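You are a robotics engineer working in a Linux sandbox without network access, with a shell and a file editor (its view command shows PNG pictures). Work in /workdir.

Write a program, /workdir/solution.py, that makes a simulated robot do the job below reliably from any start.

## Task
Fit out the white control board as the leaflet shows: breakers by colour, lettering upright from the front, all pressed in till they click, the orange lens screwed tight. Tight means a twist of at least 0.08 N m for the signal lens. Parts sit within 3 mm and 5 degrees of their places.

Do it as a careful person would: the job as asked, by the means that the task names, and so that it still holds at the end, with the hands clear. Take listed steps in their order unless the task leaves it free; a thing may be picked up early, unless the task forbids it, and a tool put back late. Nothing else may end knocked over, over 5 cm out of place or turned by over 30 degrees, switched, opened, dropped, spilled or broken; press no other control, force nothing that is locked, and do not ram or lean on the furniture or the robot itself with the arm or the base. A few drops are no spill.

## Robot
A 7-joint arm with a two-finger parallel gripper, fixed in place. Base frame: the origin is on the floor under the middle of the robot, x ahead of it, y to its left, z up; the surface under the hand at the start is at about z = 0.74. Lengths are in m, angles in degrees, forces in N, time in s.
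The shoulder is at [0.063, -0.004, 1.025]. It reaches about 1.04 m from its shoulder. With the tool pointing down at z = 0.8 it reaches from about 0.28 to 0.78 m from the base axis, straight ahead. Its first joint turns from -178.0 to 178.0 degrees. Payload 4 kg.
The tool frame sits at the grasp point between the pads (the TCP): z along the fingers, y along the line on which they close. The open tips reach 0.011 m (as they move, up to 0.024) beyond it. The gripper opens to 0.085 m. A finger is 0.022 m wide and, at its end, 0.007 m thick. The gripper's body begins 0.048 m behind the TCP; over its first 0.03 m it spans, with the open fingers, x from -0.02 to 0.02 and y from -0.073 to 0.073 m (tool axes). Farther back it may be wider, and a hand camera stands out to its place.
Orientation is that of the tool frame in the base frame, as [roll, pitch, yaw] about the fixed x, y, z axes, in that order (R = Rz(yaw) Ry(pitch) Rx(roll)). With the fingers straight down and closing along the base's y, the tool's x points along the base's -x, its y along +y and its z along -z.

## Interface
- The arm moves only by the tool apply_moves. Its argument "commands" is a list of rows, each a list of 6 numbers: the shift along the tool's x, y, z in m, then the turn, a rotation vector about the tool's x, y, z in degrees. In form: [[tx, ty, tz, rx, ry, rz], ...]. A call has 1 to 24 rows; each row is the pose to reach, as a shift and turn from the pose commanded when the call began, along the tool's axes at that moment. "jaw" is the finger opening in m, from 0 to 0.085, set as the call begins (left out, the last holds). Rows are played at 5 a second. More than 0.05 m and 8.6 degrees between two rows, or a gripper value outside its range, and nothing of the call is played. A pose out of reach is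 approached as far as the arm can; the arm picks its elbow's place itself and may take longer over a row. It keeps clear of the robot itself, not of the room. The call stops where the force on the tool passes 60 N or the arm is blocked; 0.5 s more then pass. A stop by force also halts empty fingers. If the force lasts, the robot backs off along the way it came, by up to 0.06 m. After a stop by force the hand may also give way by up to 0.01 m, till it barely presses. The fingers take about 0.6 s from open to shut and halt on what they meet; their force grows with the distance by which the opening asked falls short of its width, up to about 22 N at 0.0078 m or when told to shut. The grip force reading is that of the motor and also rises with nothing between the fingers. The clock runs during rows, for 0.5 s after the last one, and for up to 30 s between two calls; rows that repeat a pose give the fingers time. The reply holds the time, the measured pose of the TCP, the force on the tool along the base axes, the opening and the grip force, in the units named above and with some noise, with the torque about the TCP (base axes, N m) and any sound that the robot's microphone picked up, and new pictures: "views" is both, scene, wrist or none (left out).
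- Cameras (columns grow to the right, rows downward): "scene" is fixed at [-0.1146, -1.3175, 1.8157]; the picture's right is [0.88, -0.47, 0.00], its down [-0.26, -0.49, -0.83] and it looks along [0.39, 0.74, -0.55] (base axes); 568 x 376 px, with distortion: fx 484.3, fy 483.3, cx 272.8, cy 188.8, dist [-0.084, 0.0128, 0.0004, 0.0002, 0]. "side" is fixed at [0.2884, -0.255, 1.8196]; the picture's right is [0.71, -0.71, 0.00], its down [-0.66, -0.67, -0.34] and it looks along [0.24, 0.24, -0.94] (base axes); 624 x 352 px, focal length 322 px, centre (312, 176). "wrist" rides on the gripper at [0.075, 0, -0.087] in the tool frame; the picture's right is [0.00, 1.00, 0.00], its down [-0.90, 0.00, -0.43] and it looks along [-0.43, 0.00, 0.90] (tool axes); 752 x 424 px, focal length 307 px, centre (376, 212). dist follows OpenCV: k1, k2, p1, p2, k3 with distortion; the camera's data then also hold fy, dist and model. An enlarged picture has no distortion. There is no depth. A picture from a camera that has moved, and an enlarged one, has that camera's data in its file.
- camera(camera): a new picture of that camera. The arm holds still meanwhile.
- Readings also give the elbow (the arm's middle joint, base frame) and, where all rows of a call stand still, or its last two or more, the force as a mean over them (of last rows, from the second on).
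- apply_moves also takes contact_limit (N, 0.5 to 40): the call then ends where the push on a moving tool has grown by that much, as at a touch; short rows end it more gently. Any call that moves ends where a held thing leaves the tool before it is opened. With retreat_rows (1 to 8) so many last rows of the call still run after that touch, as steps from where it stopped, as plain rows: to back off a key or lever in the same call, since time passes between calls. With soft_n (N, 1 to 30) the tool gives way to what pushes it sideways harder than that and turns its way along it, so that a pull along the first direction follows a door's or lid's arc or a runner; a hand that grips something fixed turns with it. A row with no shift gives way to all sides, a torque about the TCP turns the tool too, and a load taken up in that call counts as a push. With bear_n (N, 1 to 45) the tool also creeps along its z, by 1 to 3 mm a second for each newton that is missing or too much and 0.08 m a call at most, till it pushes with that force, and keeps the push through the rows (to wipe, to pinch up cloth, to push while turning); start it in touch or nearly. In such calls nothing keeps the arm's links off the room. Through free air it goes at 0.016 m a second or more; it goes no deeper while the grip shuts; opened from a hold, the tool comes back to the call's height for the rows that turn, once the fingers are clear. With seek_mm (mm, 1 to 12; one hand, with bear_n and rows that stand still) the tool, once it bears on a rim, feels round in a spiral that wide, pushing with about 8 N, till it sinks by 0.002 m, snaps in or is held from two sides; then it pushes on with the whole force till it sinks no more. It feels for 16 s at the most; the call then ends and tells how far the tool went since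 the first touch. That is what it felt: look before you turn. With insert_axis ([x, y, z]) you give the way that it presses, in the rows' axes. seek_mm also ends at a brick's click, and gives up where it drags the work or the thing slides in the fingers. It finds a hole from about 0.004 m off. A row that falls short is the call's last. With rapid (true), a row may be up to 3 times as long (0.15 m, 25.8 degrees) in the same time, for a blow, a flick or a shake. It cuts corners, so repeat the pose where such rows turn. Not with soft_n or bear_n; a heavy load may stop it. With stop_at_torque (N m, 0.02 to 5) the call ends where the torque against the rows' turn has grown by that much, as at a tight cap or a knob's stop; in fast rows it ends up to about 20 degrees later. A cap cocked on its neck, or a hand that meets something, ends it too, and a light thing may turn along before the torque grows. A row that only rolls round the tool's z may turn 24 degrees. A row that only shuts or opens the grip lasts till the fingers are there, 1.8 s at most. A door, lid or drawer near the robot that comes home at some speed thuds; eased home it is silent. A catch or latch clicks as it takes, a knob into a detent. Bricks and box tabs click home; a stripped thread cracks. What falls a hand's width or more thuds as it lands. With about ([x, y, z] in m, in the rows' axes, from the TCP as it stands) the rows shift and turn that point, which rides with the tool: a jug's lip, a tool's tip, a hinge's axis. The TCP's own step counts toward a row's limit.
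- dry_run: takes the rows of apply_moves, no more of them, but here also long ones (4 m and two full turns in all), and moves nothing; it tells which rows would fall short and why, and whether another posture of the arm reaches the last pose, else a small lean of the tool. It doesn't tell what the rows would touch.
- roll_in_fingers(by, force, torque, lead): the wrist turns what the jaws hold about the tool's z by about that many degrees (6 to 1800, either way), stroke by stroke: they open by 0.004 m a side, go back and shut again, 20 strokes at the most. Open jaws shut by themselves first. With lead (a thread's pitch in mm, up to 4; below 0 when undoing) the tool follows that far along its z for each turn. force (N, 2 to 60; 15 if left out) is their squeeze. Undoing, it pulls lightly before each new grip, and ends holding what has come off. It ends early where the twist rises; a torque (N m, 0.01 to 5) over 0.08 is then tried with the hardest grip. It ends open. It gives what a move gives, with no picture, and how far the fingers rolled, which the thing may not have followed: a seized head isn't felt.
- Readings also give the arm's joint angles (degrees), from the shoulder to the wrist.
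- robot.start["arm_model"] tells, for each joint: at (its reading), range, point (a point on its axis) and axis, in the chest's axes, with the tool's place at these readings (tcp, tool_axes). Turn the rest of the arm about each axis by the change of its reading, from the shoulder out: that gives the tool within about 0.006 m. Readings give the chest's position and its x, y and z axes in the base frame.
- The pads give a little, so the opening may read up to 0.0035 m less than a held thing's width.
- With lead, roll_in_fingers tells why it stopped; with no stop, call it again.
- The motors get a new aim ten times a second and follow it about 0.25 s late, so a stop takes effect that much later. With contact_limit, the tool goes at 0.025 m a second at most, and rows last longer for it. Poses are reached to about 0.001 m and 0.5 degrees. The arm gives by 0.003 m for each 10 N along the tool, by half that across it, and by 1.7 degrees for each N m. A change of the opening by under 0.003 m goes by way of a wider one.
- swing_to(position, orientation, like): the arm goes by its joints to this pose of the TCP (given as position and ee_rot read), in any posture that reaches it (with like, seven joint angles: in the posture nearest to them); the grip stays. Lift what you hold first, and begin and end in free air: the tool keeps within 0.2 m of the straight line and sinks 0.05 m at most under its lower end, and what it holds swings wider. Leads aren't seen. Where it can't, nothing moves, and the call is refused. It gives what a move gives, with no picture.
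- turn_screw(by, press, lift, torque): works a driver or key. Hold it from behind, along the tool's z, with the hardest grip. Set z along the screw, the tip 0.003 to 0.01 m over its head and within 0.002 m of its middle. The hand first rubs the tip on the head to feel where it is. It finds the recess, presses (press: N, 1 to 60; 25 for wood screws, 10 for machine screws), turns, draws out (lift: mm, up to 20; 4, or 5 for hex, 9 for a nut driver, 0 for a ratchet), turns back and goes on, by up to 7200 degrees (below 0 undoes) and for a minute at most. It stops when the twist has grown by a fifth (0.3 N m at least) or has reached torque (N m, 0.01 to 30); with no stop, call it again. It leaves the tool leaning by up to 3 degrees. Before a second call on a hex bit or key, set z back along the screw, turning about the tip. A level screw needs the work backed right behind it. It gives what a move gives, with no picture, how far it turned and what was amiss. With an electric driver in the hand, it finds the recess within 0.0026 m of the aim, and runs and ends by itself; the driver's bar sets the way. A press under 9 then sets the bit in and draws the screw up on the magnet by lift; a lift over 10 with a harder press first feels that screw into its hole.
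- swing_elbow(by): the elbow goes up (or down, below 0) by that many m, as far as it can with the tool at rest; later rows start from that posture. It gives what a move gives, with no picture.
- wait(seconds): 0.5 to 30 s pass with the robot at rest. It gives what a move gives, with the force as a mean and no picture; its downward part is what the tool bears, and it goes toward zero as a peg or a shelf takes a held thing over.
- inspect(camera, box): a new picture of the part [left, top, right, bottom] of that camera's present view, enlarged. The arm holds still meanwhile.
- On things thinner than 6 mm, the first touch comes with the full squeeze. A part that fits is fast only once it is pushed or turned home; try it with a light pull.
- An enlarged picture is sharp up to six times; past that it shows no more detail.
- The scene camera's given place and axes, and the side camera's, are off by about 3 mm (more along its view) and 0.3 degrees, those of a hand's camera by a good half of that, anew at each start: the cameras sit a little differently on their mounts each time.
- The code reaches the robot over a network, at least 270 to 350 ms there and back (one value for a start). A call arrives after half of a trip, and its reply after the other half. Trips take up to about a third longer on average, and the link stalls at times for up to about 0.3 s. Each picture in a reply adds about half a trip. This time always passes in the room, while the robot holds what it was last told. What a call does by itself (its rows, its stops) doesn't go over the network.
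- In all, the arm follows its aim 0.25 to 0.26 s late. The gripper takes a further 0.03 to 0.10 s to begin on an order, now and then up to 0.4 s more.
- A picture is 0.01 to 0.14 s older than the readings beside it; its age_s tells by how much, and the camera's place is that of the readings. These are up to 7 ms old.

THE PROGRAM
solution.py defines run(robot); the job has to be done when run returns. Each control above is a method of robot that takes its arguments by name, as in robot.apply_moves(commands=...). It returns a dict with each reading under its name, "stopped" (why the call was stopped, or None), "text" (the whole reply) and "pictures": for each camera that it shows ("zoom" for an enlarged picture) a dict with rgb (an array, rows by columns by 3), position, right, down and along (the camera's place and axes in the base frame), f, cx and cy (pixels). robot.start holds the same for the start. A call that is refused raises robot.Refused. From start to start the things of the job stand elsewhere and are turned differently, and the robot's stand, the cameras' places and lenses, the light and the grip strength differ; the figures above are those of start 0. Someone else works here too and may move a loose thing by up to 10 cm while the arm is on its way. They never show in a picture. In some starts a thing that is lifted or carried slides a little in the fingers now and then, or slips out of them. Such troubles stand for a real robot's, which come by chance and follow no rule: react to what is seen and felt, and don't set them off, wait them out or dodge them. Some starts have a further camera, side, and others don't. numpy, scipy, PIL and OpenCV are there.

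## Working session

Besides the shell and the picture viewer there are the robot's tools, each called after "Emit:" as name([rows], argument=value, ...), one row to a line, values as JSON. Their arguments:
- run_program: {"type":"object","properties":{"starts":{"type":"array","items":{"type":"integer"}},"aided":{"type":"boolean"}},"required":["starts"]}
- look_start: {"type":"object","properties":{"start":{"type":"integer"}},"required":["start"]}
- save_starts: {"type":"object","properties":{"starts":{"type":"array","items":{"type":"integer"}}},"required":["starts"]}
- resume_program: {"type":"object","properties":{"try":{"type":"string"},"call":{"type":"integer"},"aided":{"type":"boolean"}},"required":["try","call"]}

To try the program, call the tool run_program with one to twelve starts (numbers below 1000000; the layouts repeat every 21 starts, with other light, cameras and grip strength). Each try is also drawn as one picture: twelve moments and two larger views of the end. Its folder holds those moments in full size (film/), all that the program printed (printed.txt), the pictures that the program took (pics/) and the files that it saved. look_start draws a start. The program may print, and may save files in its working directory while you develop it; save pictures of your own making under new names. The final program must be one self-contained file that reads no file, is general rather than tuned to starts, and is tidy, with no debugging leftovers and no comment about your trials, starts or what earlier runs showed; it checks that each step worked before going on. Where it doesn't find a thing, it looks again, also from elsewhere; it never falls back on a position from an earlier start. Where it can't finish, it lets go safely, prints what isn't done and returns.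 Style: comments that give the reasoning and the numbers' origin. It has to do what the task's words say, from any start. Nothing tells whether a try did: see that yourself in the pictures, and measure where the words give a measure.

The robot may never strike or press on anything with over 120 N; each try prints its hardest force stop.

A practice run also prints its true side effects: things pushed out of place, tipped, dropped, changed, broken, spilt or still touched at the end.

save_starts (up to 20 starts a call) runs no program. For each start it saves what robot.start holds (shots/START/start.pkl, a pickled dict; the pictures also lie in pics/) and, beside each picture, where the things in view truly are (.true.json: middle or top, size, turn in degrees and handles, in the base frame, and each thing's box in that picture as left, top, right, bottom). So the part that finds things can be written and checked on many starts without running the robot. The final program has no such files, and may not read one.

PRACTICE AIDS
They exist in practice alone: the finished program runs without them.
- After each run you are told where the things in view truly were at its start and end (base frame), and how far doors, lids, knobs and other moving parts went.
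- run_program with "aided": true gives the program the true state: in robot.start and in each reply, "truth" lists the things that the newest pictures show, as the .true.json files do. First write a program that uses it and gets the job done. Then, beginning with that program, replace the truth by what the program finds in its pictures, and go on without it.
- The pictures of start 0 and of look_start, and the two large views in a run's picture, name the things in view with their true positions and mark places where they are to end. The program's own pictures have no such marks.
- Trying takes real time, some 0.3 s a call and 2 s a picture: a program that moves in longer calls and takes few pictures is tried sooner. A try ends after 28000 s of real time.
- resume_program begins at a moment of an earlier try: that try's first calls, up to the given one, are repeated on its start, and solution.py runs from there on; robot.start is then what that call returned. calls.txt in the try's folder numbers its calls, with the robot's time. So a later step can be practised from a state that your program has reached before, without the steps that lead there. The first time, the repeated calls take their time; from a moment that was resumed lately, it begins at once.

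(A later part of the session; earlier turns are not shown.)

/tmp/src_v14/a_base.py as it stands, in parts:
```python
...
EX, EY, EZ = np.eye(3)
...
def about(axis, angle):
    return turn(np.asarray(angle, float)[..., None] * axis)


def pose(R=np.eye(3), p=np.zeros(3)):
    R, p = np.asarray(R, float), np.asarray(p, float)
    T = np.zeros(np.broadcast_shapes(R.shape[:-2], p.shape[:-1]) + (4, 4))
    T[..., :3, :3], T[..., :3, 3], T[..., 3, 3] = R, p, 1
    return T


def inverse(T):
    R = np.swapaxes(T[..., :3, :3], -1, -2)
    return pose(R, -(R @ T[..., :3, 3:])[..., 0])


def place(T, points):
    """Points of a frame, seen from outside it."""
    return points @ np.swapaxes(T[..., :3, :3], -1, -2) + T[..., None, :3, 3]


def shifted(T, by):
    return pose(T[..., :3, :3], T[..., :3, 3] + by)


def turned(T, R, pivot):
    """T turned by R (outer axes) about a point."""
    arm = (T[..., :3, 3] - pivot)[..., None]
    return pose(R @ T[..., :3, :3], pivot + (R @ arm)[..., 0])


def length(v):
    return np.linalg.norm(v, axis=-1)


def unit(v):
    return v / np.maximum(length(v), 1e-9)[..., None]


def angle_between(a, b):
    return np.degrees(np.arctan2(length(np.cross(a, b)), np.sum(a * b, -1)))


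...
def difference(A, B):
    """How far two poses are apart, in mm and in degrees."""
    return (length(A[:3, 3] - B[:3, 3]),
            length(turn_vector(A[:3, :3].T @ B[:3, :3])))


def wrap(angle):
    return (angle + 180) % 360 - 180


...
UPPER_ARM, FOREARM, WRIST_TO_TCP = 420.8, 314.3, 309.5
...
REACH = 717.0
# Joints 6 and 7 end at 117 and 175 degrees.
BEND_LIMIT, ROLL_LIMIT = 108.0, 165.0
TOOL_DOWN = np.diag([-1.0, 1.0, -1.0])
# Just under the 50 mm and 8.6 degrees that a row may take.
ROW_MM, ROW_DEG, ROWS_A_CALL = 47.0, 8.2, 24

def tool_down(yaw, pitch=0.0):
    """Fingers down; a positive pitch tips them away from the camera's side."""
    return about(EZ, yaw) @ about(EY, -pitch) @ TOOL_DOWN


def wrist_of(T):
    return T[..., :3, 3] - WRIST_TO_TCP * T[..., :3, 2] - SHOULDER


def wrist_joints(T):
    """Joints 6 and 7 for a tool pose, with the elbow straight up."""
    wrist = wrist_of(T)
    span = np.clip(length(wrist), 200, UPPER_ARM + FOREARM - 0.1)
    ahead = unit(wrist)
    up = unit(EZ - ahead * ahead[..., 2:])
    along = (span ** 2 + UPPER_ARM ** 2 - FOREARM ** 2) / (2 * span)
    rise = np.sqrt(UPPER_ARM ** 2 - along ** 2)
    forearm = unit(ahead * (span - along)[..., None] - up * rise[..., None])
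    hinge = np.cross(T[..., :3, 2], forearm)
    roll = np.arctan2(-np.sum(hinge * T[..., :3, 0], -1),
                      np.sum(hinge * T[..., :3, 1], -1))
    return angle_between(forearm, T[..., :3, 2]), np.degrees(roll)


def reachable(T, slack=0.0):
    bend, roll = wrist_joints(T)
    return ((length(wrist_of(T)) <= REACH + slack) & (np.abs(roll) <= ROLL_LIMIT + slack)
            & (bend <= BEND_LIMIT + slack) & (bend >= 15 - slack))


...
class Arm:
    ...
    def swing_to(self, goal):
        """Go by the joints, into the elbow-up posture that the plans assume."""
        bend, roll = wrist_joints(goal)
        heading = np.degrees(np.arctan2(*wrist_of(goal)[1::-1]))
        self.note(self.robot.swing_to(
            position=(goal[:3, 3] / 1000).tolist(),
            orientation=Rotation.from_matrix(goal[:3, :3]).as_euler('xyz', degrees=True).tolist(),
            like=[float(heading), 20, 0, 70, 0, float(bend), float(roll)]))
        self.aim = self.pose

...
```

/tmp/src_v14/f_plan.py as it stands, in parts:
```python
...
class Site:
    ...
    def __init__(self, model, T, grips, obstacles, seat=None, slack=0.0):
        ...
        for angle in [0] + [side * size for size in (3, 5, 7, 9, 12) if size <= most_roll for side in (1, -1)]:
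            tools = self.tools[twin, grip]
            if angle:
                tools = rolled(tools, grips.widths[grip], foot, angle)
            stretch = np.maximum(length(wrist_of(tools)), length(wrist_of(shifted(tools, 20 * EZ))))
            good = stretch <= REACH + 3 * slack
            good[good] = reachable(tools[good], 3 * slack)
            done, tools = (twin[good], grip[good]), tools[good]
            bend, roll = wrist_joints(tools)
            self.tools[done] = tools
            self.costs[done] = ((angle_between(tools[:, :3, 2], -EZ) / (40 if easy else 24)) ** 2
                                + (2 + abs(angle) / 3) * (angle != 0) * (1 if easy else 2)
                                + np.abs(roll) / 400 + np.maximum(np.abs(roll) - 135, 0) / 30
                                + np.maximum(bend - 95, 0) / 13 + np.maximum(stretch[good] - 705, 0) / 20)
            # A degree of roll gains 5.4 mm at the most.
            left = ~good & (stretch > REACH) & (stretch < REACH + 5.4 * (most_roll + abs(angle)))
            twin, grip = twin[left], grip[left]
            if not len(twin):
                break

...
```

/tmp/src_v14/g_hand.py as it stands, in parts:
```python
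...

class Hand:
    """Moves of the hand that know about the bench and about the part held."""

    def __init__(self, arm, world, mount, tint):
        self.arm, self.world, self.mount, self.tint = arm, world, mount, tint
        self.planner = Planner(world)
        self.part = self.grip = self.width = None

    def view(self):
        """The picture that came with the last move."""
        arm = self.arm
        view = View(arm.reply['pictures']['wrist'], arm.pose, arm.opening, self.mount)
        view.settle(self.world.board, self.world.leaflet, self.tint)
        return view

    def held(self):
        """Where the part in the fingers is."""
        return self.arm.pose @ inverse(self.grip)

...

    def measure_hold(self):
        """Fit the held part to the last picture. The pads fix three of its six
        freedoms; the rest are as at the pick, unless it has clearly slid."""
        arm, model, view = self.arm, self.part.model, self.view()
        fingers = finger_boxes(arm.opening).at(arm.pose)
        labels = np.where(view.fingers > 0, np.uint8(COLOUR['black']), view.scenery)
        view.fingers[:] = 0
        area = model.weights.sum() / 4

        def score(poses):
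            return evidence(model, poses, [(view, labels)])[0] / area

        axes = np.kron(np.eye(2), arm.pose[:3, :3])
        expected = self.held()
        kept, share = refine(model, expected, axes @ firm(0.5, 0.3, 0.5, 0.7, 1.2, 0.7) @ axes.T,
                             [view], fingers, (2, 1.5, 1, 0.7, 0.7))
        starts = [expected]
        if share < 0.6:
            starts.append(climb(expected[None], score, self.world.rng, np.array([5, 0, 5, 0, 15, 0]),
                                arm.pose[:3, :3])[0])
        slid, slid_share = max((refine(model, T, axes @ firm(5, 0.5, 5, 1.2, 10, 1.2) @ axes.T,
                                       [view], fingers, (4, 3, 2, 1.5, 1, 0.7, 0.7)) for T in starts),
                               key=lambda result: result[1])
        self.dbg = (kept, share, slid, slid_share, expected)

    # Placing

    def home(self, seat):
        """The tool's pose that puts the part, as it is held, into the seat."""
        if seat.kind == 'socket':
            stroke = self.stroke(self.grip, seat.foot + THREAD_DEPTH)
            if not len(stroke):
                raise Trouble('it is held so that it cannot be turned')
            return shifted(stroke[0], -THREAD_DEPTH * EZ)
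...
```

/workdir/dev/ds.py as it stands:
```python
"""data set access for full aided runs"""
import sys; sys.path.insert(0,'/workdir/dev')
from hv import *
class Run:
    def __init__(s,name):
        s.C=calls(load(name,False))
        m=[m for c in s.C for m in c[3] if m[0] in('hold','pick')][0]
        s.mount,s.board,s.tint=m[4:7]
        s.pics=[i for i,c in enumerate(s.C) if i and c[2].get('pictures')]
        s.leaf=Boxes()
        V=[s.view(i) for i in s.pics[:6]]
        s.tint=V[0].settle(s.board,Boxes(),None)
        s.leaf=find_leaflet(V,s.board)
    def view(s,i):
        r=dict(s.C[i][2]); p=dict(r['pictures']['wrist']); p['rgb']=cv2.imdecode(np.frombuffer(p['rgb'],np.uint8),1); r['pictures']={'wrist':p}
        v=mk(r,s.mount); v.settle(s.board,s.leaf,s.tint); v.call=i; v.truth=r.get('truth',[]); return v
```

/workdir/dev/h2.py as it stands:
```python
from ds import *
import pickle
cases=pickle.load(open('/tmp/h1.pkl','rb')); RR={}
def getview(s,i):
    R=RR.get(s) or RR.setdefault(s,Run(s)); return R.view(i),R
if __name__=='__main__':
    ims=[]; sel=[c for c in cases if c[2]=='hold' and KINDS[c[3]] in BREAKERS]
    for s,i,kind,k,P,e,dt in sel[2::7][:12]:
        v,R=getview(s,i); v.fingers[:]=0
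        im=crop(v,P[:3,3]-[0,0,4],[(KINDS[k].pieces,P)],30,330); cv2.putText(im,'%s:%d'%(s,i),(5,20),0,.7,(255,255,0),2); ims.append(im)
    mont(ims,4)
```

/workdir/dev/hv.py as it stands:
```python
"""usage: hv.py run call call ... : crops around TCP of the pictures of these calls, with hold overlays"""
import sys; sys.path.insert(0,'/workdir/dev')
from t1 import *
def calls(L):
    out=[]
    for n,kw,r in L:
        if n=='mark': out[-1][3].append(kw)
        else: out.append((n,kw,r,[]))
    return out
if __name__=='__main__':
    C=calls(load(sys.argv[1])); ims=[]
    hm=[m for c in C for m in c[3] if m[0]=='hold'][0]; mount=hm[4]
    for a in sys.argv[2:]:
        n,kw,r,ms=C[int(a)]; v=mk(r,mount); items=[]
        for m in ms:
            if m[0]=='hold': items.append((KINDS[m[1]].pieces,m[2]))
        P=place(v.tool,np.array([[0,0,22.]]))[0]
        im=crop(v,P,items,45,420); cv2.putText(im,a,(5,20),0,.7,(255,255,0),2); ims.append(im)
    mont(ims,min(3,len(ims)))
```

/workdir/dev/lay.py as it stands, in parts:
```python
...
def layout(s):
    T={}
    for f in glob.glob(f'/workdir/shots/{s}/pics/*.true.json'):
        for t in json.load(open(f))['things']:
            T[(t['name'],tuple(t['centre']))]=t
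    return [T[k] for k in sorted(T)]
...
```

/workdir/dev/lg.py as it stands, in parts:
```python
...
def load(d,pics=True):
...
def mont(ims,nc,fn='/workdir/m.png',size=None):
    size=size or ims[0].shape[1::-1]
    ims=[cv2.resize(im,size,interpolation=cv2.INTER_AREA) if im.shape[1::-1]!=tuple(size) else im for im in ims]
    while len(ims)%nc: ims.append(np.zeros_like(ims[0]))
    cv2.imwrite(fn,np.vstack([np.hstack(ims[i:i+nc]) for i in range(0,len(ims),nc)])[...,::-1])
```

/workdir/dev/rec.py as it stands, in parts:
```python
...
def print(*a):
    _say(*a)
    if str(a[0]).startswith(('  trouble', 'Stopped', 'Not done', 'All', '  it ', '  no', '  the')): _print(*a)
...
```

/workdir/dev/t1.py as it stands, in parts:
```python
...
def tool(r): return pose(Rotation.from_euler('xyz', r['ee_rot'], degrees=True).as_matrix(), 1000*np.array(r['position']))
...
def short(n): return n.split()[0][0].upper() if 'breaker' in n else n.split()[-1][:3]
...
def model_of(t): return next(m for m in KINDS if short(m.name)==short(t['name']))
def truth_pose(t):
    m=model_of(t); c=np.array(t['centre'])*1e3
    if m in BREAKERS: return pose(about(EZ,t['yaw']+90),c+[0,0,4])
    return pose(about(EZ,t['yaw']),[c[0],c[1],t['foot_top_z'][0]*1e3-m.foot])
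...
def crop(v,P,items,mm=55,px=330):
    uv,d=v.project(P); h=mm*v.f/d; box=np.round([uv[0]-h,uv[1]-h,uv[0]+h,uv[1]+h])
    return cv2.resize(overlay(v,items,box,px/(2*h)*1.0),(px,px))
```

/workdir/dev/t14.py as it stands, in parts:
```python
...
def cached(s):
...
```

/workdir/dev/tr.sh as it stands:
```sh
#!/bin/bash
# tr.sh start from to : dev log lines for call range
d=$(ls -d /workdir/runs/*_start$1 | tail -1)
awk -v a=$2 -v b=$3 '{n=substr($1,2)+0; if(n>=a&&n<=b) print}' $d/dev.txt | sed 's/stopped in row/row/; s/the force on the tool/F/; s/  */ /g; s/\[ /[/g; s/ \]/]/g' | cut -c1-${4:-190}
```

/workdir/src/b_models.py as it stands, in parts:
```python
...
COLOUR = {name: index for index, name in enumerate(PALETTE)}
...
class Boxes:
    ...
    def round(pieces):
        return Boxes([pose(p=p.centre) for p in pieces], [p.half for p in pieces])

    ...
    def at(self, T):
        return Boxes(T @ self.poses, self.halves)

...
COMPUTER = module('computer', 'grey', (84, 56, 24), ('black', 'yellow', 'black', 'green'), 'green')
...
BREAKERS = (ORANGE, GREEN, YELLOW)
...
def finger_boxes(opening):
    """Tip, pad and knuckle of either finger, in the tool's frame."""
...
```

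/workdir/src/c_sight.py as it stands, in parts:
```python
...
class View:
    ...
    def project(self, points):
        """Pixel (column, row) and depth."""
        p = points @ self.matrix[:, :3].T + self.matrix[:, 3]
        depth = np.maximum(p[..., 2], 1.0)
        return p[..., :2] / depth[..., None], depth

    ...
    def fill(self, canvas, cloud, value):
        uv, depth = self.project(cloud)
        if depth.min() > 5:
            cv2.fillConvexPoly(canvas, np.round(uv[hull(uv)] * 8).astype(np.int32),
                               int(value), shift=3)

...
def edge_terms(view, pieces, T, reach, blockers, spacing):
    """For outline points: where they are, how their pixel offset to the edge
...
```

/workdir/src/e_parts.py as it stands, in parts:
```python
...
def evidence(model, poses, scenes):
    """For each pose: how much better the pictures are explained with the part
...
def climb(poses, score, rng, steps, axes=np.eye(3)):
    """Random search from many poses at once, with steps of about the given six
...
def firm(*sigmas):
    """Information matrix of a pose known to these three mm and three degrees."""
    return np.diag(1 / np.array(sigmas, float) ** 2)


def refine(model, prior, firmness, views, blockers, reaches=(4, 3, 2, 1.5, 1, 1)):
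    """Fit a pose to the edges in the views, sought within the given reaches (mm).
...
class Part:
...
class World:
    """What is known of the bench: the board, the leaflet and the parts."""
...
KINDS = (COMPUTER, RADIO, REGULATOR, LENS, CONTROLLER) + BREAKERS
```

View /workdir/m.png

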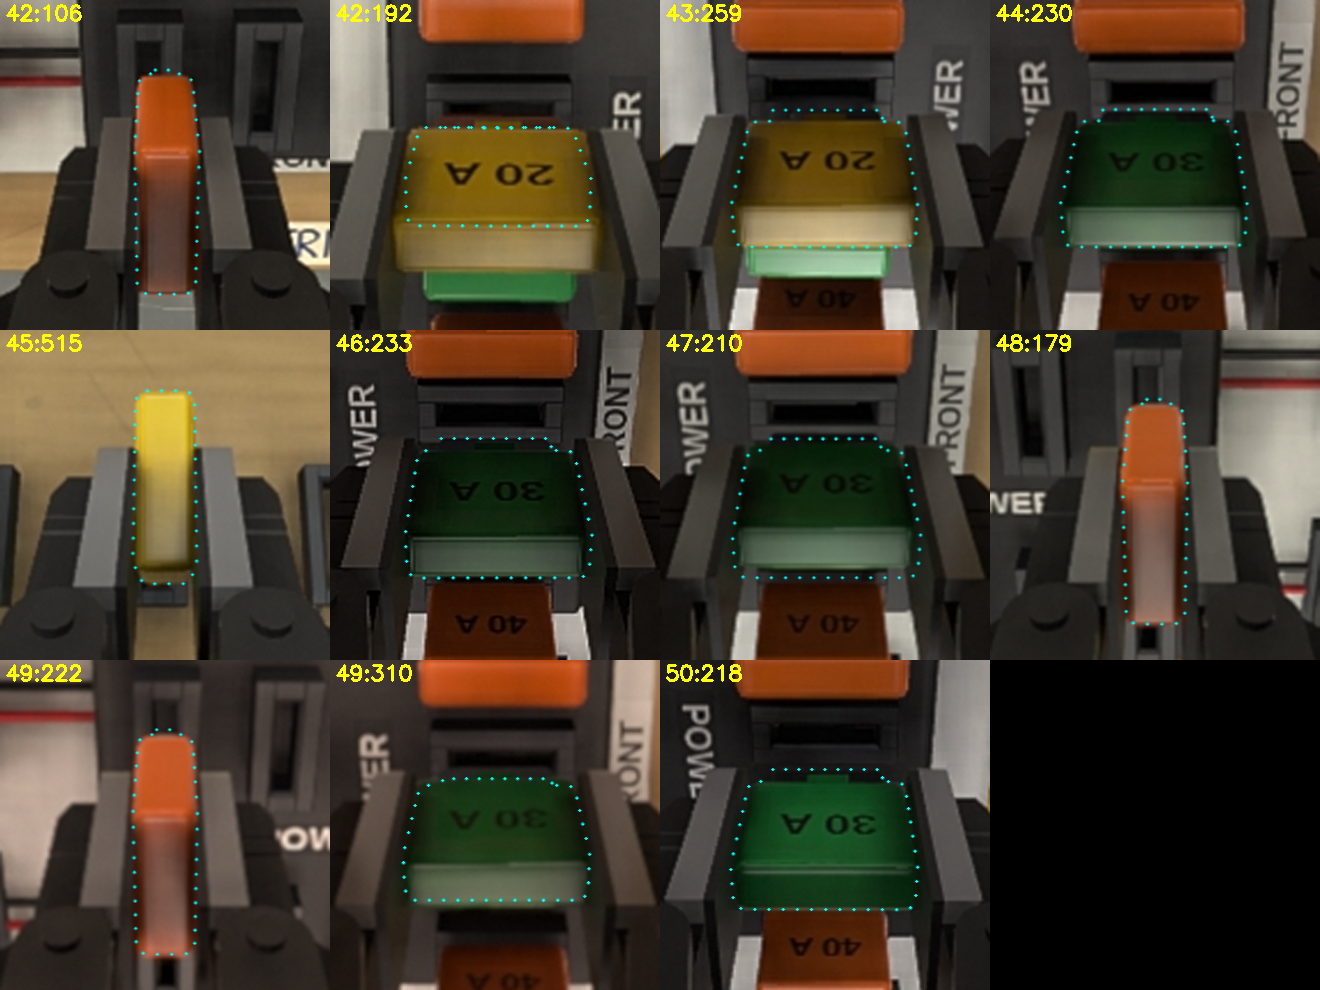

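```bash
cd /workdir; python - <<'E'
p='src/g_hand.py'; s=open(p).read()
a=s.index("    def measure_hold("); b=s.index("    # Placing")
s=s[:a]+'''    def measure_hold(self, doubt=0.0):
        """Fit the held part to the last picture."""
        T = held_pose(self.part.model, self.held(), self.view(), self.world, doubt)
        self.dbg = self.held()
        self.grip = inverse(T) @ self.arm.pose

'''+s[b:]
s=s.replace('''

class Hand:''','''

def held_pose(model, expected, view, world, doubt):
    """Where a part is between the pads, which fix three of its six freedoms. One
    picture hardly tells depth, so the pose that asks for the least slide is
    favoured: none, then straight down, then any. Doubt takes that favour away."""
    fingers = finger_boxes(view.opening).at(view.tool)
    labels = view.scenery.copy()
    for part in world.parts:
        view.fill(labels, place(part.pose, part.model.pieces[0].cloud), part.model.pieces[0].colour)
    labels[view.fingers > 0] = COLOUR['black']
    view.fingers[:] = 0
    R = view.tool[:3, :3]
    axes = np.kron(np.eye(2), R)

    def score(poses):
        return evidence(model, poses, [(view, labels)])[0] / (model.weights.sum() / 4)

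    def judge(rough, sigmas, reaches, credit):
        T, share = refine(model, rough, axes @ firm(*sigmas) @ axes.T, [view], fingers, reaches)
        return score(T[None])[0] + 2 * share + credit * (1 - doubt), T, share

    down = unit(R[:, ::2] @ -R[2, ::2])
    sunk = shifted(expected, np.arange(-3, 16, 0.5)[:, None] * down)
    sunk = sunk[score(sunk).argmax()]
    askew, _ = climb(np.array([expected, sunk]), score, world.rng, np.array([4, 0, 4, 0, 10, 0]), R)
    near, far = (1.5, 1, 0.7, 0.7), (3, 2, 1.5, 1, 0.7, 0.7)
    results = [judge(expected, (0.2, 0.3, 0.6, 0.5, 0.5, 0.5), near, CR[0]),
               judge(sunk, (0.3, 0.3, 3, 0.5, 0.7, 0.5), far, CR[1])]
    results += [judge(rough, (4, 0.4, 4, 0.7, 8, 0.7), far, 0) for rough in (expected, askew)]
    world.held = results
    return max(results, key=lambda result: result[0])[1]


CR = (0.6, 0.3)


class Hand:''',1)
open(p,'w').write(s)
E
cd dev; cat > h3.py <<'E'
from h2 import *
half=int(sys.argv[1]); out=[]
good=[c for c in cases if c[2]=='hold' and c[0]!='42' and max(abs(c[5][:2]))<1.2 and abs(c[5][2]-.8)<1.3 and abs(c[6])<1.6]
good=[c for c in good if int(c[0])%2==half]
for s,i,kind,k,P,e,dt in good:
    v,R=getview(s,i); m=KINDS[k]; f0=v.fingers.copy(); W=World(R.board,R.leaf)
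    W.parts=[Part(model_of(t),truth_pose(t),[]) for t in v.truth if t['tilt']==0 and length(np.array(t['centre'])*1e3-P[:3,3])>9]
    P=shifted(P,.6*EZ); A=v.tool[:3,:3]; pad=place(v.tool,np.array([[0,0,15.]]))[0]; sg=1 if i%2 else -1
    down=unit(A[:,::2]@-A[2,::2])
    for name,E in (('none',P),('down3',shifted(P,-3*down)),('down7',shifted(P,-7*down)),('x3',shifted(P,3*sg*A[:,0])),('rot8',turned(P,about(A[:,1],8*sg),pad)),('mix',shifted(turned(P,about(A[:,1],-6*sg),pad),-4*down))):
        v.fingers[:]=f0; held_pose(m,E,v,W,0)
        low=np.array([[0,0,0.]]) ; foot=place(inverse(P),np.array([[*P[:2,3],place(P,m.cloud)[:,2].min()]]))
        r=[]
        for j,(mer,T,sh) in enumerate(W.held):
            d=place(T,foot)[0]-place(P,foot)[0]; r.append((mer-(CR+(0,0))[j]-2*sh,sh,length(d[:2]),d[2],difference(T,P)[1]))
        out.append((s,i,short(m.name),name,r))
pickle.dump(out,open('/tmp/h3_%d.pkl'%half,'wb'))
E
cat > h3r.py <<'E'
import pickle,numpy as np,sys
O=pickle.load(open('/tmp/h3_0.pkl','rb'))+pickle.load(open('/tmp/h3_1.pkl','rb'))
grp=lambda n:'brk' if len(n)==1 else 'len' if n=='len' else 'con' if n=='con' else 'box'
def ev(cr,ws):
    print('credits',cr,ws)
    for g in ('brk','con','box','len'):
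        line=''
        for name in ('none','down3','down7','x3','rot8','mix'):
            R=np.array([o[4] for o in O if grp(o[2])==g and o[3]==name]); j=(R[:,:,0]+ws*R[:,:,1]+np.array(cr+(0,0))).argmax(1); b=R[np.arange(len(R)),j]
            line+=' %s %2d/%2d/%2d'%(name,np.sum((b[:,2]>1.2)|(b[:,4]>4)),np.sum((b[:,2]>3.5)|(b[:,4]>7)),np.sum(abs(b[:,3])>2.5))
        print('  ',g,len(R),line)
for a in sys.argv[1:]: a=eval(a); ev(a[:2],a[2])
E
export OMP_NUM_THREADS=1; time (python h3.py 0 & python h3.py 1; wait); python h3r.py .6,.3,2 0,0,2 1,.6,2
```

```text
credits (0.6, 0.3) 2
   brk 58  none  6/ 4/ 3 down3  9/ 4/10 down7 15/ 8/13 x3 41/ 6/23 rot8 49/44/ 7 mix 42/ 2/12
   con 28  none  1/ 0/ 0 down3  0/ 0/ 2 down7  1/ 1/ 1 x3 11/ 0/ 1 rot8  5/ 5/ 0 mix  9/ 0/ 7
   box 23  none  2/ 0/ 0 down3  3/ 1/ 1 down7  2/ 1/ 0 x3  7/ 0/ 2 rot8  6/ 3/ 1 mix  8/ 1/ 1
   len 6  none  0/ 0/ 0 down3  0/ 0/ 0 down7  3/ 3/ 3 x3  1/ 1/ 1 rot8  5/ 3/ 0 mix  4/ 1/ 2
credits (0, 0) 2
   brk 58  none 22/ 6/ 9 down3 19/ 6/11 down7 30/15/22 x3 31/11/19 rot8 40/14/15 mix 37/ 8/18
   con 28  none  1/ 0/ 0 down3  2/ 0/ 0 down7  2/ 2/ 1 x3  6/ 0/ 0 rot8  3/ 0/ 0 mix  4/ 2/ 1
   box 23  none  5/ 1/ 2 down3  4/ 1/ 1 down7  5/ 1/ 2 x3  5/ 0/ 2 rot8  5/ 2/ 2 mix  5/ 1/ 1
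   len 6  none  0/ 0/ 0 down3  0/ 0/ 0 down7  3/ 3/ 3 x3  1/ 1/ 1 rot8  3/ 1/ 0 mix  3/ 2/ 1
credits (1, 0.6) 2
   brk 58  none  0/ 0/ 0 down3  2/ 1/10 down7  3/ 2/ 7 x3 54/ 0/27 rot8 52/52/ 5 mix 50/ 2/14
   con 28  none  0/ 0/ 0 down3  0/ 0/ 4 down7  0/ 0/ 1 x3 21/ 0/ 2 rot8 19/19/ 2 mix 23/ 0/16
   box 23  none  0/ 0/ 0 down3  0/ 0/ 0 down7  0/ 0/ 0 x3 11/ 0/ 4 rot8 10/ 8/ 1 mix 14/ 1/ 5
   len 6  none  0/ 0/ 0 down3  0/ 0/ 4 down7  1/ 1/ 5 x3  3/ 0/ 3 rot8  6/ 6/ 0 mix  5/ 1/ 3
real	0m30.054s
user	0m51.471s
sys	0m0.931s
```

```bash
cd /workdir/dev; cat > h4.py <<'E'
from h2 import *
O=pickle.load(open('/tmp/h3_0.pkl','rb'))+pickle.load(open('/tmp/h3_1.pkl','rb'))
def setup(s,i):
    c=[c for c in cases if c[0]==s and c[1]==i and c[2]=='hold'][0]; k,P=c[3],c[4]
    v,R=getview(s,i); m=KINDS[k]; W=World(R.board,R.leaf)
    W.parts=[Part(model_of(t),truth_pose(t),[]) for t in v.truth if t['tilt']==0 and length(np.array(t['centre'])*1e3-P[:3,3])>9]
    return v,m,W,shifted(P,.6*EZ)
bad=[]
for o in O:
    R=np.array(o[4]); j=(R[:,0]+2*R[:,1]).argmax()
    if o[3]=='none' and (len(o[2])==1)==(sys.argv[1]=='b') and (R[j,2]>1.2 or R[j,4]>4): bad.append((o,j))
ims=[]
for o,j in bad[::max(len(bad)//6,1)][:6]:
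    v,m,W,P=setup(o[0],o[1]); held_pose(m,P,v,W,0); print(o[:3],j,np.round(o[4],2).tolist())
    for T in (W.held[0][1],W.held[j][1]):
        im=crop(v,P[:3,3]-[0,0,4],[],30 if m in BREAKERS else 55,330); uv,d=v.project(P[:3,3]-[0,0,4]); h=(30 if m in BREAKERS else 55)*v.f/d; b=np.round([uv[0]-h,uv[1]-h,uv[0]+h]); k=330/(b[2]-b[0])
        im=(255*(im/255.)**.7).astype(np.uint8)
        Q,sl,off,w,ag=edge_terms(v,m.pieces,T,.7,finger_boxes(v.opening).at(v.tool),2)
        for q,a in zip(v.project(Q)[0],ag): cv2.circle(im,tuple(np.round((q+.5-b[:2])*k).astype(int).tolist()),2,(0,255,255) if a>.3 else (255,0,255),-1)
        cv2.putText(im,'%s:%d'%o[:2],(5,20),0,.7,(255,255,0),2); ims.append(im)
mont(ims,4)
E
python h4.py b
```

```text
('44', 167, 'O') 3 [[0.71, 0.37, 0.05, -0.06, 0.08], [0.69, 0.37, 0.06, -0.09, 0.06], [0.72, 0.39, 0.57, 0.85, 0.9], [0.72, 0.43, 2.84, 0.56, 7.62]]
('48', 168, 'O') 3 [[0.57, 0.33, 0.12, -0.38, 0.16], [0.56, 0.47, 0.17, -0.77, 0.16], [0.54, 0.57, 0.64, 0.99, 2.76], [0.58, 0.7, 0.43, 1.69, 7.58]]
('48', 263, 'G') 2 [[1.65, 0.11, 0.05, -0.08, 0.03], [1.99, 0.56, 1.09, -1.23, 0.14], [2.0, 0.62, 1.58, -1.26, 4.21], [1.95, 0.58, 1.89, -1.2, 6.14]]
('50', 204, 'O') 3 [[0.44, 0.44, 0.04, 0.02, 0.03], [0.44, 0.46, 0.08, 0.06, 0.08], [0.36, 0.49, 0.12, 0.5, 1.29], [0.42, 0.65, 0.62, 1.78, 5.98]]
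('43', 176, 'O') 3 [[0.55, 0.35, 0.08, -0.22, 0.02], [0.54, 0.35, 0.08, -0.47, 0.02], [0.5, 0.61, 0.96, 1.13, 1.74], [0.51, 0.7, 0.42, 2.6, 6.76]]
('45', 499, 'G') 3 [[0.39, 0.24, 0.35, -0.34, 0.03], [0.3, 0.21, 1.94, -5.04, 0.02], [0.48, 0.19, 0.8, -1.66, 0.89], [0.44, 0.24, 2.84, -4.12, 5.06]]
```

View /workdir/m.png

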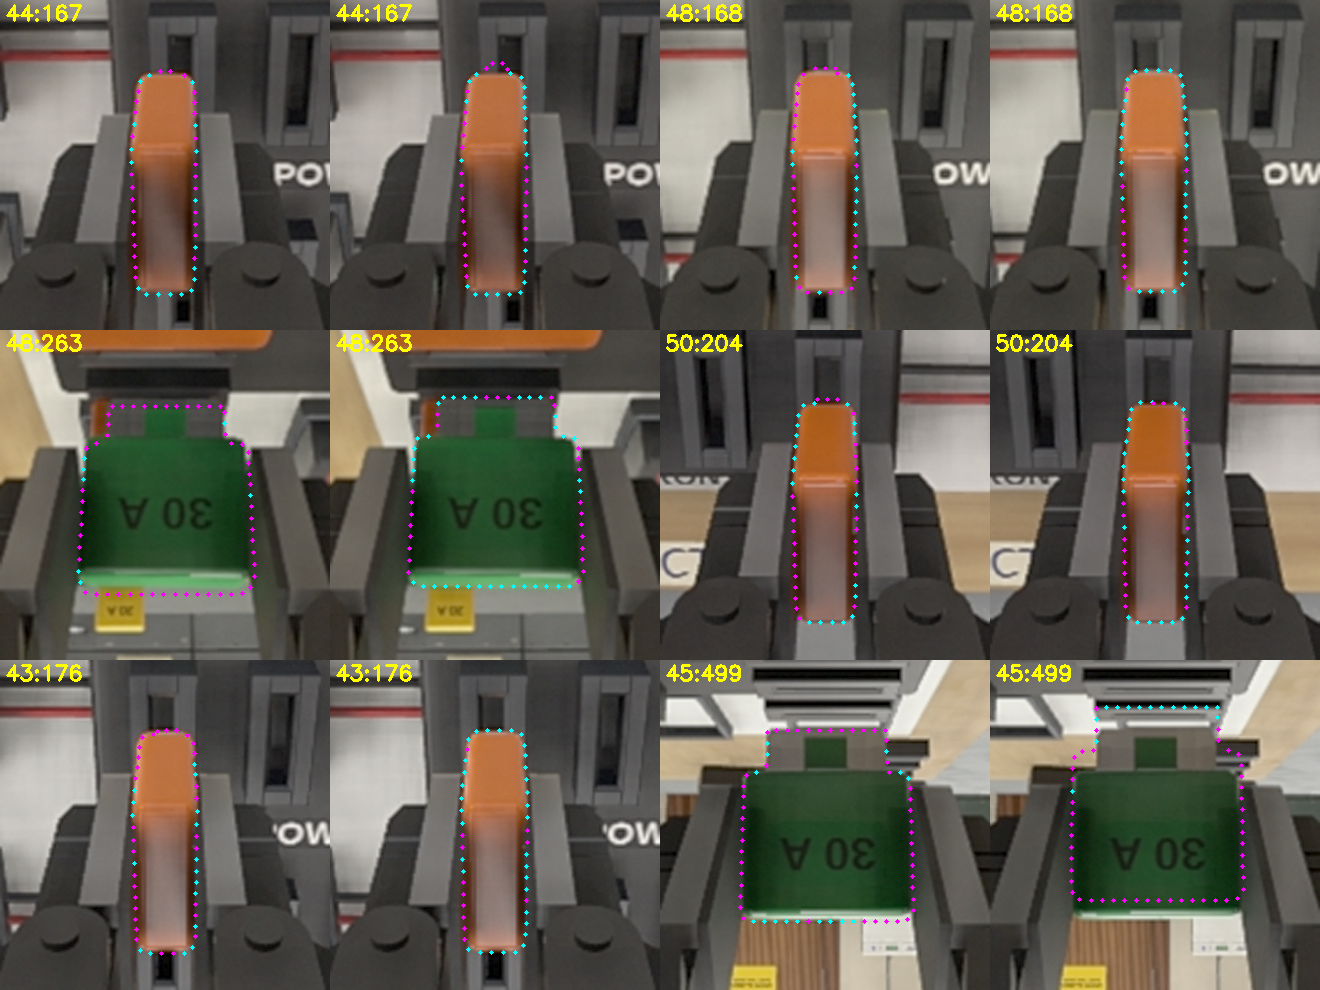

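```bash
cd /workdir/dev; cat > j1.py <<'E'
from ds import *
def nominal(T):
    wrist = wrist_of(T); span = np.clip(length(wrist), 200, UPPER_ARM + FOREARM - 0.1); ahead = unit(wrist); up = unit(EZ - ahead * ahead[..., 2:])
    along = (span ** 2 + UPPER_ARM ** 2 - FOREARM ** 2) / (2 * span); rise = np.sqrt(UPPER_ARM ** 2 - along ** 2)
    forearm = unit(ahead * (span - along) - up * rise); hinge = np.cross(T[:3, 2], forearm); el=np.cross(ahead,up)
    return np.degrees(np.arctan2(np.cross(el,hinge)@forearm,el@hinge)),*wrist_joints(T)
for s in sys.argv[1:]:
    C=calls(load(s,False)); last=None; k=0
    for i,(n,kw,r,ms) in enumerate(C):
        j=np.array(r['joint angles']); N=np.array(nominal(tool(r)))
        odd=abs(wrap(j[6]-N[2]))>45 or j[5]<20 or abs(N[0])>80
        if odd and (last is None or abs(j-last).max()>12) and k<9: print(s,i,n[:5],np.round(j).astype(int).tolist(),np.round(N).astype(int).tolist(),'lean %d'%angle_between(tool(r)[:3,2],-EZ),np.round(tool(r)[:3,3]).astype(int).tolist(),(r.get('stopped') or '')[:30]); last=j; k+=1
E
python j1.py 42 43 44 45 46 47 48 49 50; bash tr.sh 45 0 40 170 | head -40
```

```text
43 104 apply [34, 60, 13, 68, 42, 18, 110] [-62, 24, 97] lean 45 [824, 269, 832] 
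43 109 apply [36, 52, 39, 111, 34, -26, 120] [-160, 22, 11] lean 45 [705, 81, 808] 
43 118 swing [22, 44, 16, 110, 2, -17, 164] [-155, 19, 16] lean 45 [702, 80, 836] 
43 132 apply [10, 51, 59, 103, -52, 58, -38] [0, 40, -83] lean 0 [483, -196, 802] 
45 14 apply [58, 39, -5, 103, 89, 17, 6] [-88, 15, 6] lean 39 [436, 522, 867] 
45 15 apply [33, 52, -28, 118, 162, 33, 37] [170, 31, -3] lean 45 [402, 497, 785] 
45 21 swing [42, 44, -14, 119, 176, 27, 16] [169, 27, -5] lean 45 [402, 495, 815] 
45 23 apply [38, 36, -20, 117, 163, 17, 28] [163, 17, -11] lean 45 [401, 496, 877] 
45 25 apply [16, 24, 24, 117, 166, -42, 96] [0, 41, -99] lean 0 [430, -15, 866] 
45 28 apply [12, 36, 20, 122, 154, -27, 106] [0, 24, -100] lean 0 [429, -15, 774] 
45 30 apply [18, 43, 7, 83, 174, -54, 176] [0, 54, -8] lean 0 [585, 129, 837] 
45 36 apply [67, 32, 45, 93, 175, -54, 116] [-24, 57, -88] lean 20 [514, 225, 951] 
45 37 apply [40, 38, 8, 64, 175, -69, 175] [-1, 69, -8] lean 8 [559, 361, 982] 
46 174 apply [-69, 58, -51, 136, -90, 12, 1] [91, 53, 0] lean 52 [440, 44, 831] 
46 175 apply [-56, 57, -40, 135, -110, 21, 19] [100, 53, 4] lean 52 [458, 70, 807] 
46 178 apply [-44, 60, -32, 133, -122, 29, 28] [111, 55, 9] lean 52 [481, 103, 776] 
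46 179 apply [-18, 56, -48, 94, -106, -84, 32] [-46, 56, -131] lean 37 [550, -110, 833] 
46 187 swing [2, 44, -12, 95, -128, -64, 46] [-45, 59, -129] lean 37 [550, -109, 855] 
46 188 apply [-12, 87, -115, 92, -93, -117, 175] [-3, 54, 53] lean 2 [514, 160, 878] 
46 210 apply [-12, 75, -116, 88, -103, -118, 175] [-3, 65, 53] lean 2 [499, 169, 971] 
46 228 apply [-68, 70, -84, 70, -111, -91, 89] [0, 64, -51] lean 0 [512, -364, 879] 
46 233 apply [-49, 68, -80, 91, -112, -80, 51] [0, 48, -78] lean 0 [549, -104, 832] 
47 39 apply [-29, 36, 6, 116, -10, 20, 4] [-1, 19, -7] lean 7 [426, -238, 777] 
48 104 apply [40, 36, 11, 119, -1, 18, 5] [-19, 19, -14] lean 9 [430, 200, 779] 
48 206 apply [81, 70, 69, 86, -20, 56, -82] [-47, 68, -134] lean 44 [545, 217, 842] 
49 90 apply [-8, 46, 33, 89, -13, 22, 61] [-43, 27, 16] lean 33 [609, -389, 869] 
49 99 apply [-8, 48, 39, 84, -29, 30, 45] [-30, 30, 0] lean 29 [611, -396, 867] 
49 117 apply [-4, 49, 44, 89, -41, 26, 50] [-36, 24, -12] lean 31 [606, -394, 866] 
49 132 apply [-11, 46, 9, 87, 6, 19, 158] [-24, 20, 143] lean 30 [701, -231, 839] 
49 180 apply [26, 63, 55, 86, -14, 43, -75] [-48, 54, -121] lean 37 [610, -204, 813] 
49 276 apply [16, 50, 40, 108, 21, 19, -95] [-69, 39, -134] lean 37 [516, -260, 801] 
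50 148 apply [-72, 51, -39, 110, 6, 1, 46] [93, 27, 134] lean 37 [541, -311, 805] 
50 157 swing [-51, 40, -7, 110, -82, 22, 124] [85, 26, 125] lean 37 [543, -310, 832] 
[8 26] found computer [-65.2 443.4 -3.4] tilt 9 1
[8 26] found radio [183.8 -334.2 2.1] tilt 0 2
[8 26] found regulator [-151. -225.7 -9.2] tilt 0 3
[8 26] found signal lens [105.1 -366.7 10.5] tilt 0 2
[8 26] found speed controller [24.3 342.2 2.3] tilt 0 3
[8 26] found speed controller [-159. -0.8 -9.] tilt 0 3
[8 26] found speed controller [-163.1 -149.8 -9.1] tilt 0 1
[8 26] found speed controller [47.7 -427.9 -8.9] tilt 0 2
[8 26] found orange breaker [-68.1 -234.9 15.] tilt 0 3
[8 26] found orange breaker [-67.7 235.6 15.2] tilt 0 3
[8 26] found orange breaker [-68.1 -314.9 15.] tilt 0 3
[8 26] found orange breaker [-68.1 321.8 14.8] tilt 3 3
[8 26] found green breaker [-74.4 296.9 8.4] tilt 52 3
[8 26] found green breaker [-68.1 -274.9 15.] tilt 0 3
[8 26] found yellow breaker [-68.2 -354.5 15.] tilt 0 3
[8 26] found yellow breaker [-67.5 355.3 15.2] tilt 0 3
[9 49] refit orange breaker True [0.6 -3.2 1.3 -14.9 -4.2 -2.] 3 [2.89, 0.79, 0.94, 0.0] at [-67.6 318.6 16.1] tilt 14
[9 49] refit green breaker True [0.7 1.1 -4.6 174.9 -19.6 20.] 1 [2.69, 0.73, 0.92, 0.0] at [-73.6 298. 3.8] tilt 125
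[9 49] refit yellow breaker True [-0.1 -0.2 0. 0.1 0.1 0.4] 3 [3.05, 0.76, 0.97, 0.45] at [-67.6 355.1 15.3] tilt 0
[9 49] yellow breaker for the bench at (-170, 300), on the way
[13 58] picked cost 5.5 w 10/24 lean 45 open 10.1 miss [-0.8 0.4 -0.3 0. 0.2 0.1] F [0.1 -0.3 -0.] j [76. 63. 15. 71. 47. 41. -106.]
[15 68] hold kept 0.40 [-0.2 -0. -0.2 -0. -0.4 -0.] slid 0.50 [0.3 0. -1.1 0.2 -0.5 -0.] used exp open 10.1 TRUE [-0.8 0.4 -0.8] tilt 90/90
[18 72] at [0.3 0.1 -0.3] tilt 0.1 F [0.5 0.2 -0.8] M [0.0, 0.03, -0.02] [] row 5: F lean 45
[21 77] trouble: no grip reaches it
[25 84] refit regulator True [-0.1 -0.1 -0.1 -0. 0. 0.] 3 [4.45, 0.94, 0.94, 0.25] at [-151.1 -225.8 -9.3] tilt 0
[25 84] regulator for the frame at (126, 32)
[29 92] picked cost 1.9 w 32/46 lean 0 open 31.9 miss [-0.4 -1.1 -0.2 0.2 -0. 0.] F [0.4 0.3 0.9] j [12. 36. 20. 121. 154. -27. 106.]
[30 96] trouble: out of reach, approached as far as the arm can
[31 98] trouble: out of reach, approached as far as the arm can
[34 102] no look from there: out of reach, approached as far as the arm can
[35 103] no look from there: out of reach, approached as far as the arm can
[37 109] no look from there: out of reach, approached as far as the arm can
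[38 110] no look from there: out of reach, approached as far as the arm can
[39 112] refit green breaker True [-1.1 0.8 2.5 179.6 -0.7 -5.6] 2 [3.16, 0.7, 0.86, 0.0] at [-74.7 298.8 6.2] tilt 55
[39 112] found regulator [7.6 -95.1 15.2] tilt 13 2
```

```bash
cd /workdir/dev; cat t14.py; cat lay.py | head -20; cat t12.py | head -30
```

```text
from t1 import *
import os,pickle
def cached(s):
    f=f'/tmp/w{s}.pkl'
    if not os.path.exists(f):
        W,V,mount,tint,L=world_of(s); TR=layout(s%21)
        for m in KINDS: W.search(m,V)
        for t,v in closeviews(L,W,mount,tint):
            p=min(W.parts,key=lambda p:length(p.centre-np.array(t['centre'])*1e3)); r=W.fit(p.model,p.pose[None],[v]+p.views[:2],p)
            if r: p.pose=r[1].pose
        pickle.dump((W.board,W.leaflet.poses,W.leaflet.halves,[(KINDS.index(p.model),p.pose) for p in W.parts]),open(f,'wb'))
    b,lp,lh,P=pickle.load(open(f,'rb')); W=World(b,Boxes(lp,lh)); W.parts=[Part(KINDS[k],T,[]) for k,T in P]
    return W
if __name__=='__main__':
  for s in map(int,sys.argv[1:]):
    W=cached(s); P=Planner(W); t0=time.time(); print(s,s%21,end=': ')
    for seat in SEATS:
        for k in range(4):
            t=time.time()
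            try: m=P.next_move(seat)
            except Trouble as e: print('FAIL',seat,end=' | '); break
            site=P.arriving(m.seat,m.part,grips=Grips(m.grip,m.width,0)); site.check([0]); tw=site.costs[:,0].argmin()
            if m.cost>5 or m.seat is not seat: print('%s%s c%.1f w%.0f/%.0f lean %.0f>%.0f%s (%.1fs)'%(short(m.part.model.name),'' if m.seat is seat else '->'+m.seat.kind,m.cost,m.width,m.opening,angle_between(m.tool[:3,2],-EZ),angle_between(site.tools[tw,0][:3,2],-EZ),' g%.1f'%GRIPS[m.part.model].costs[np.abs(GRIPS[m.part.model].poses-m.grip).sum((1,2)).argmin()],time.time()-t),end=' | ')
            m.part.pose=W.board@m.seat.pose; m.part.stops+=1
            if m.seat is seat: m.part.seat=seat; break
    print('total %.1f'%(time.time()-t0))
import json,glob,pickle,sys,numpy as np
def layout(s):
    T={}
    for f in glob.glob(f'/workdir/shots/{s}/pics/*.true.json'):
        for t in json.load(open(f))['things']:
            T[(t['name'],tuple(t['centre']))]=t
    return [T[k] for k in sorted(T)]
def boardB(T):
    br=[t for t in T if 'breaker' in t['name'] and t['tilt']==0 and t['yaw']==-90 and abs(t['centre'][2]-.77)<.0011]
    x=np.median([t['centre'][0] for t in br])+0.068
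    ym=np.mean([max(t['centre'][1] for t in br),min(t['centre'][1] for t in br)])
    off={'gre':[.275],'yel':[.355],'ora':[.235,.315]}
    c=[t['centre'][1]-np.sign(t['centre'][1]-ym)*off[t['name'][:3]][0] for t in br if t['name'][:3]!='ora']
    return np.array([x,np.median(c)])
if __name__=='__main__':
  for s in range(21):
    T=layout(s); B=boardB(T)
    o=[]
    for t in T:
        if 'breaker' in t['name'] and t['tilt']==0 and t['yaw']==-90 and abs(t['centre'][2]-.77)<.0011: continue
from t1 import *
E=[]
for s in map(int,sys.argv[1:]):
    W,V,mount,tint,L=world_of(s); TR=layout(s%21); t0=time.time()
    for m in KINDS: W.search(m,V)
    print(s,len(W.parts))
    for t,v in closeviews(L,W,mount,tint):
        p=min(W.parts,key=lambda p:length(p.centre-np.array(t['centre'])*1e3)); o=[]; bad=False
        for vs in ([v],[v]+p.views[:2]):
            r=W.fit(p.model,p.pose[None],vs,p)
            if r:
                _,e,dy,dt=errs(r[1],TR); o.append('%s %s %.0f %.0f'%(np.array(W.last),e.round(1),dy,dt)); bad|=length(e)>2.2 or abs(dy)>2 or abs(dt)>3 or W.last[1]<.5
            else: o.append('none %s'%np.array(W.last)); bad=True
        if bad: print('  ',short(t['name']),t['tilt'],' || '.join(o))
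```

```bash
cd /workdir; python - <<'E'
p='src/a_base.py'; s=open(p).read()
s=s.replace('''    """Joints 6 and 7 for a tool pose, with the elbow straight up."""''','''    """Joints 6 and 7 for a tool pose, with the elbow straight up, and the part
    of that bend which is downward rather than to the side."""''')
s=s.replace('''    return angle_between(forearm, T[..., :3, 2]), np.degrees(roll)
''','''    bend = angle_between(forearm, T[..., :3, 2])
    return bend, np.degrees(roll), bend * np.sum(unit(hinge) * np.cross(ahead, up), -1)
''')
s=s.replace('''    bend, roll = wrist_joints(T)
    return ((length(wrist_of(T)) <= REACH + slack) & (np.abs(roll) <= ROLL_LIMIT + slack)
            & (bend <= BEND_LIMIT + slack) & (bend >= 15 - slack))''','''    bend, roll, droop = wrist_joints(T)
    return ((length(wrist_of(T)) <= REACH + slack) & (np.abs(roll) <= ROLL_LIMIT + slack)
            & (bend <= BEND_LIMIT + slack) & (droop >= LEAST_DROOP - slack))''')
s=s.replace('''BEND_LIMIT, ROLL_LIMIT = 108.0, 165.0
''','''BEND_LIMIT, ROLL_LIMIT = 108.0, 165.0
# A wrist that comes straight or bends upward may flip over, and is then stuck.
LEAST_DROOP = 12.0
''')
s=s.replace("        bend, roll = wrist_joints(goal)\n","        bend, roll, _ = wrist_joints(goal)\n")
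open(p,'w').write(s)
p='src/f_plan.py'; s=open(p).read()
s=s.replace("bend, roll = wrist_joints(tools)","bend, roll, droop = wrist_joints(tools)")
s=s.replace("""                                + np.maximum(bend - 95, 0) / 13 +""","""                                + np.maximum(20 - droop, 0) / 8
                                + np.maximum(bend - 95, 0) / 13 +""")
open(p,'w').write(s)
E
cd dev; python - <<'E'
from t14 import *
for s in (3,):
    print([(t['name'],t['centre'],t['tilt']) for t in layout(s) if 'comp' in t['name']])
W=cached(24); print(W.board[:3,3],[p.centre-W.board[:3,3] for p in W.parts if p.model is COMPUTER])
print(wrist_joints(pose(tool_down(-180),(600,0,800))))
E
bash both.sh t14.py | cut -c1-330
```

```text
[('robot computer', [0.515, 0.653, 0.758], 7)]
[580.39 209.98 758.4 ] [array([-62.07, 446.13,   6.12])]
(np.float64(48.80799721304093), np.float64(7.016709298534876e-15), np.float64(48.80799721304092))
21 0: total 5.2
22 1: com c10.8 w56/70 lean 0>7 g0.9 (4.6s) | con->bench c12.0 w70/84 lean 38>37 g2.9 (2.4s) | O c12.6 w30/44 lean 38>53 g5.1 (3.3s) | total 13.6
23 2: reg->bench c12.3 w44/58 lean 36>52 g3.6 (4.2s) | total 9.2
24 3: G->holder c8.6 w30/44 lean 8>45 g3.5 (1.0s) | total 5.7
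25 4: O->bench c17.6 w30/44 lean 0>0 g2.2 (3.1s) | O c11.1 w30/44 lean 60>30 g4.9 (0.0s) | total 7.3
26 5: O c15.3 w30/44 lean 30>60 g5.1 (3.0s) | Y->bench c16.8 w30/44 lean 0>0 g2.2 (6.9s) | Y->holder c15.2 w30/44 lean 60>30 g4.9 (3.3s) | total 17.5
27 6: reg->bench c9.8 w44/58 lean 23>45 g2.9 (3.2s) | rad c5.8 w44/58 lean 22>30 g2.3 (0.1s) | con c9.6 w34/48 lean 45>45 g3.8 (1.4s) | O->bench c18.9 w26/40 lean 0>0 g3.2 (4.1s) | O c11.5 w30/44 lean 52>38 g5.6 (0.0s) | G->holder c7.4 w30/44 lean 19>37 g2.3 (0.8s) | total 13.2
28 7: reg c8.3 w32/46 lean 30>45 g3.2 (0.1s) | rad c12.3 w44/58 lean 25>30 g2.3 (3.1s) | con c7.7 w34/48 lean 37>38 g2.8 (0.1s) | O c5.7 w30/44 lean 18>30 g2.7 (1.0s) | O c15.5 w30/44 lean 30>60 g5.1 (4.0s) | total 11.6
29 8: len c5.8 w32/46 lean 30>30 g2.9 (0.2s) | con->bench c12.2 w70/84 lean 31>38 g2.6 (2.4s) | Y->bench c18.1 w30/44 lean 8>7 g2.6 (6.9s) | Y->holder c15.3 w30/44 lean 60>30 g4.9 (3.7s) | Y->holder c15.9 w30/44 lean 60>30 g4.9 (3.3s) | total 19.8
30 9: rad->bench c9.5 w70/84 lean 30>30 g2.5 (2.8s) | con c9.0 w34/48 lean 30>30 g4.7 (1.2s) | O c12.5 w30/44 lean 45>45 g5.6 (3.5s) | total 11.0
31 10: con c9.3 w34/48 lean 40>45 g3.8 (1.6s) | total 5.8
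32 11: con c7.6 w34/48 lean 38>38 g2.8 (0.2s) | total 4.4
33 12: O->bench c18.9 w30/44 lean 8>15 g2.8 (2.1s) | O c11.5 w30/44 lean 60>30 g4.9 (0.0s) | total 6.9
34 13: com c7.6 w56/70 lean 12>0 g0.9 (0.2s) | Y->bench c18.7 w26/40 lean 0>0 g3.3 (7.5s) | Y->holder c15.2 w30/44 lean 60>30 g4.9 (4.5s) | total 16.9
36 15: reg c12.7 w32/46 lean 45>45 g3.2 (2.7s) | rad c7.0 w44/58 lean 30>37 g2.8 (0.1s) | con c5.8 w70/84 lean 22>23 g3.3 (0.2s) | O c6.8 w30/44 lean 25>30 g2.7 (0.4s) | total 7.1
37 16: com->bench c12.9 w56/70 lean 25>23 g1.2 (2.9s) | Y->bench c17.0 w30/44 lean 0>0 g2.2 (7.8s) | Y->holder c15.2 w30/44 lean 60>30 g4.9 (4.5s) | total 20.0
38 17: total 4.4
39 18: reg->bench c7.9 w44/58 lean 22>23 g2.4 (2.7s) | O c12.4 w30/44 lean 53>37 g5.6 (2.7s) | total 9.7
```

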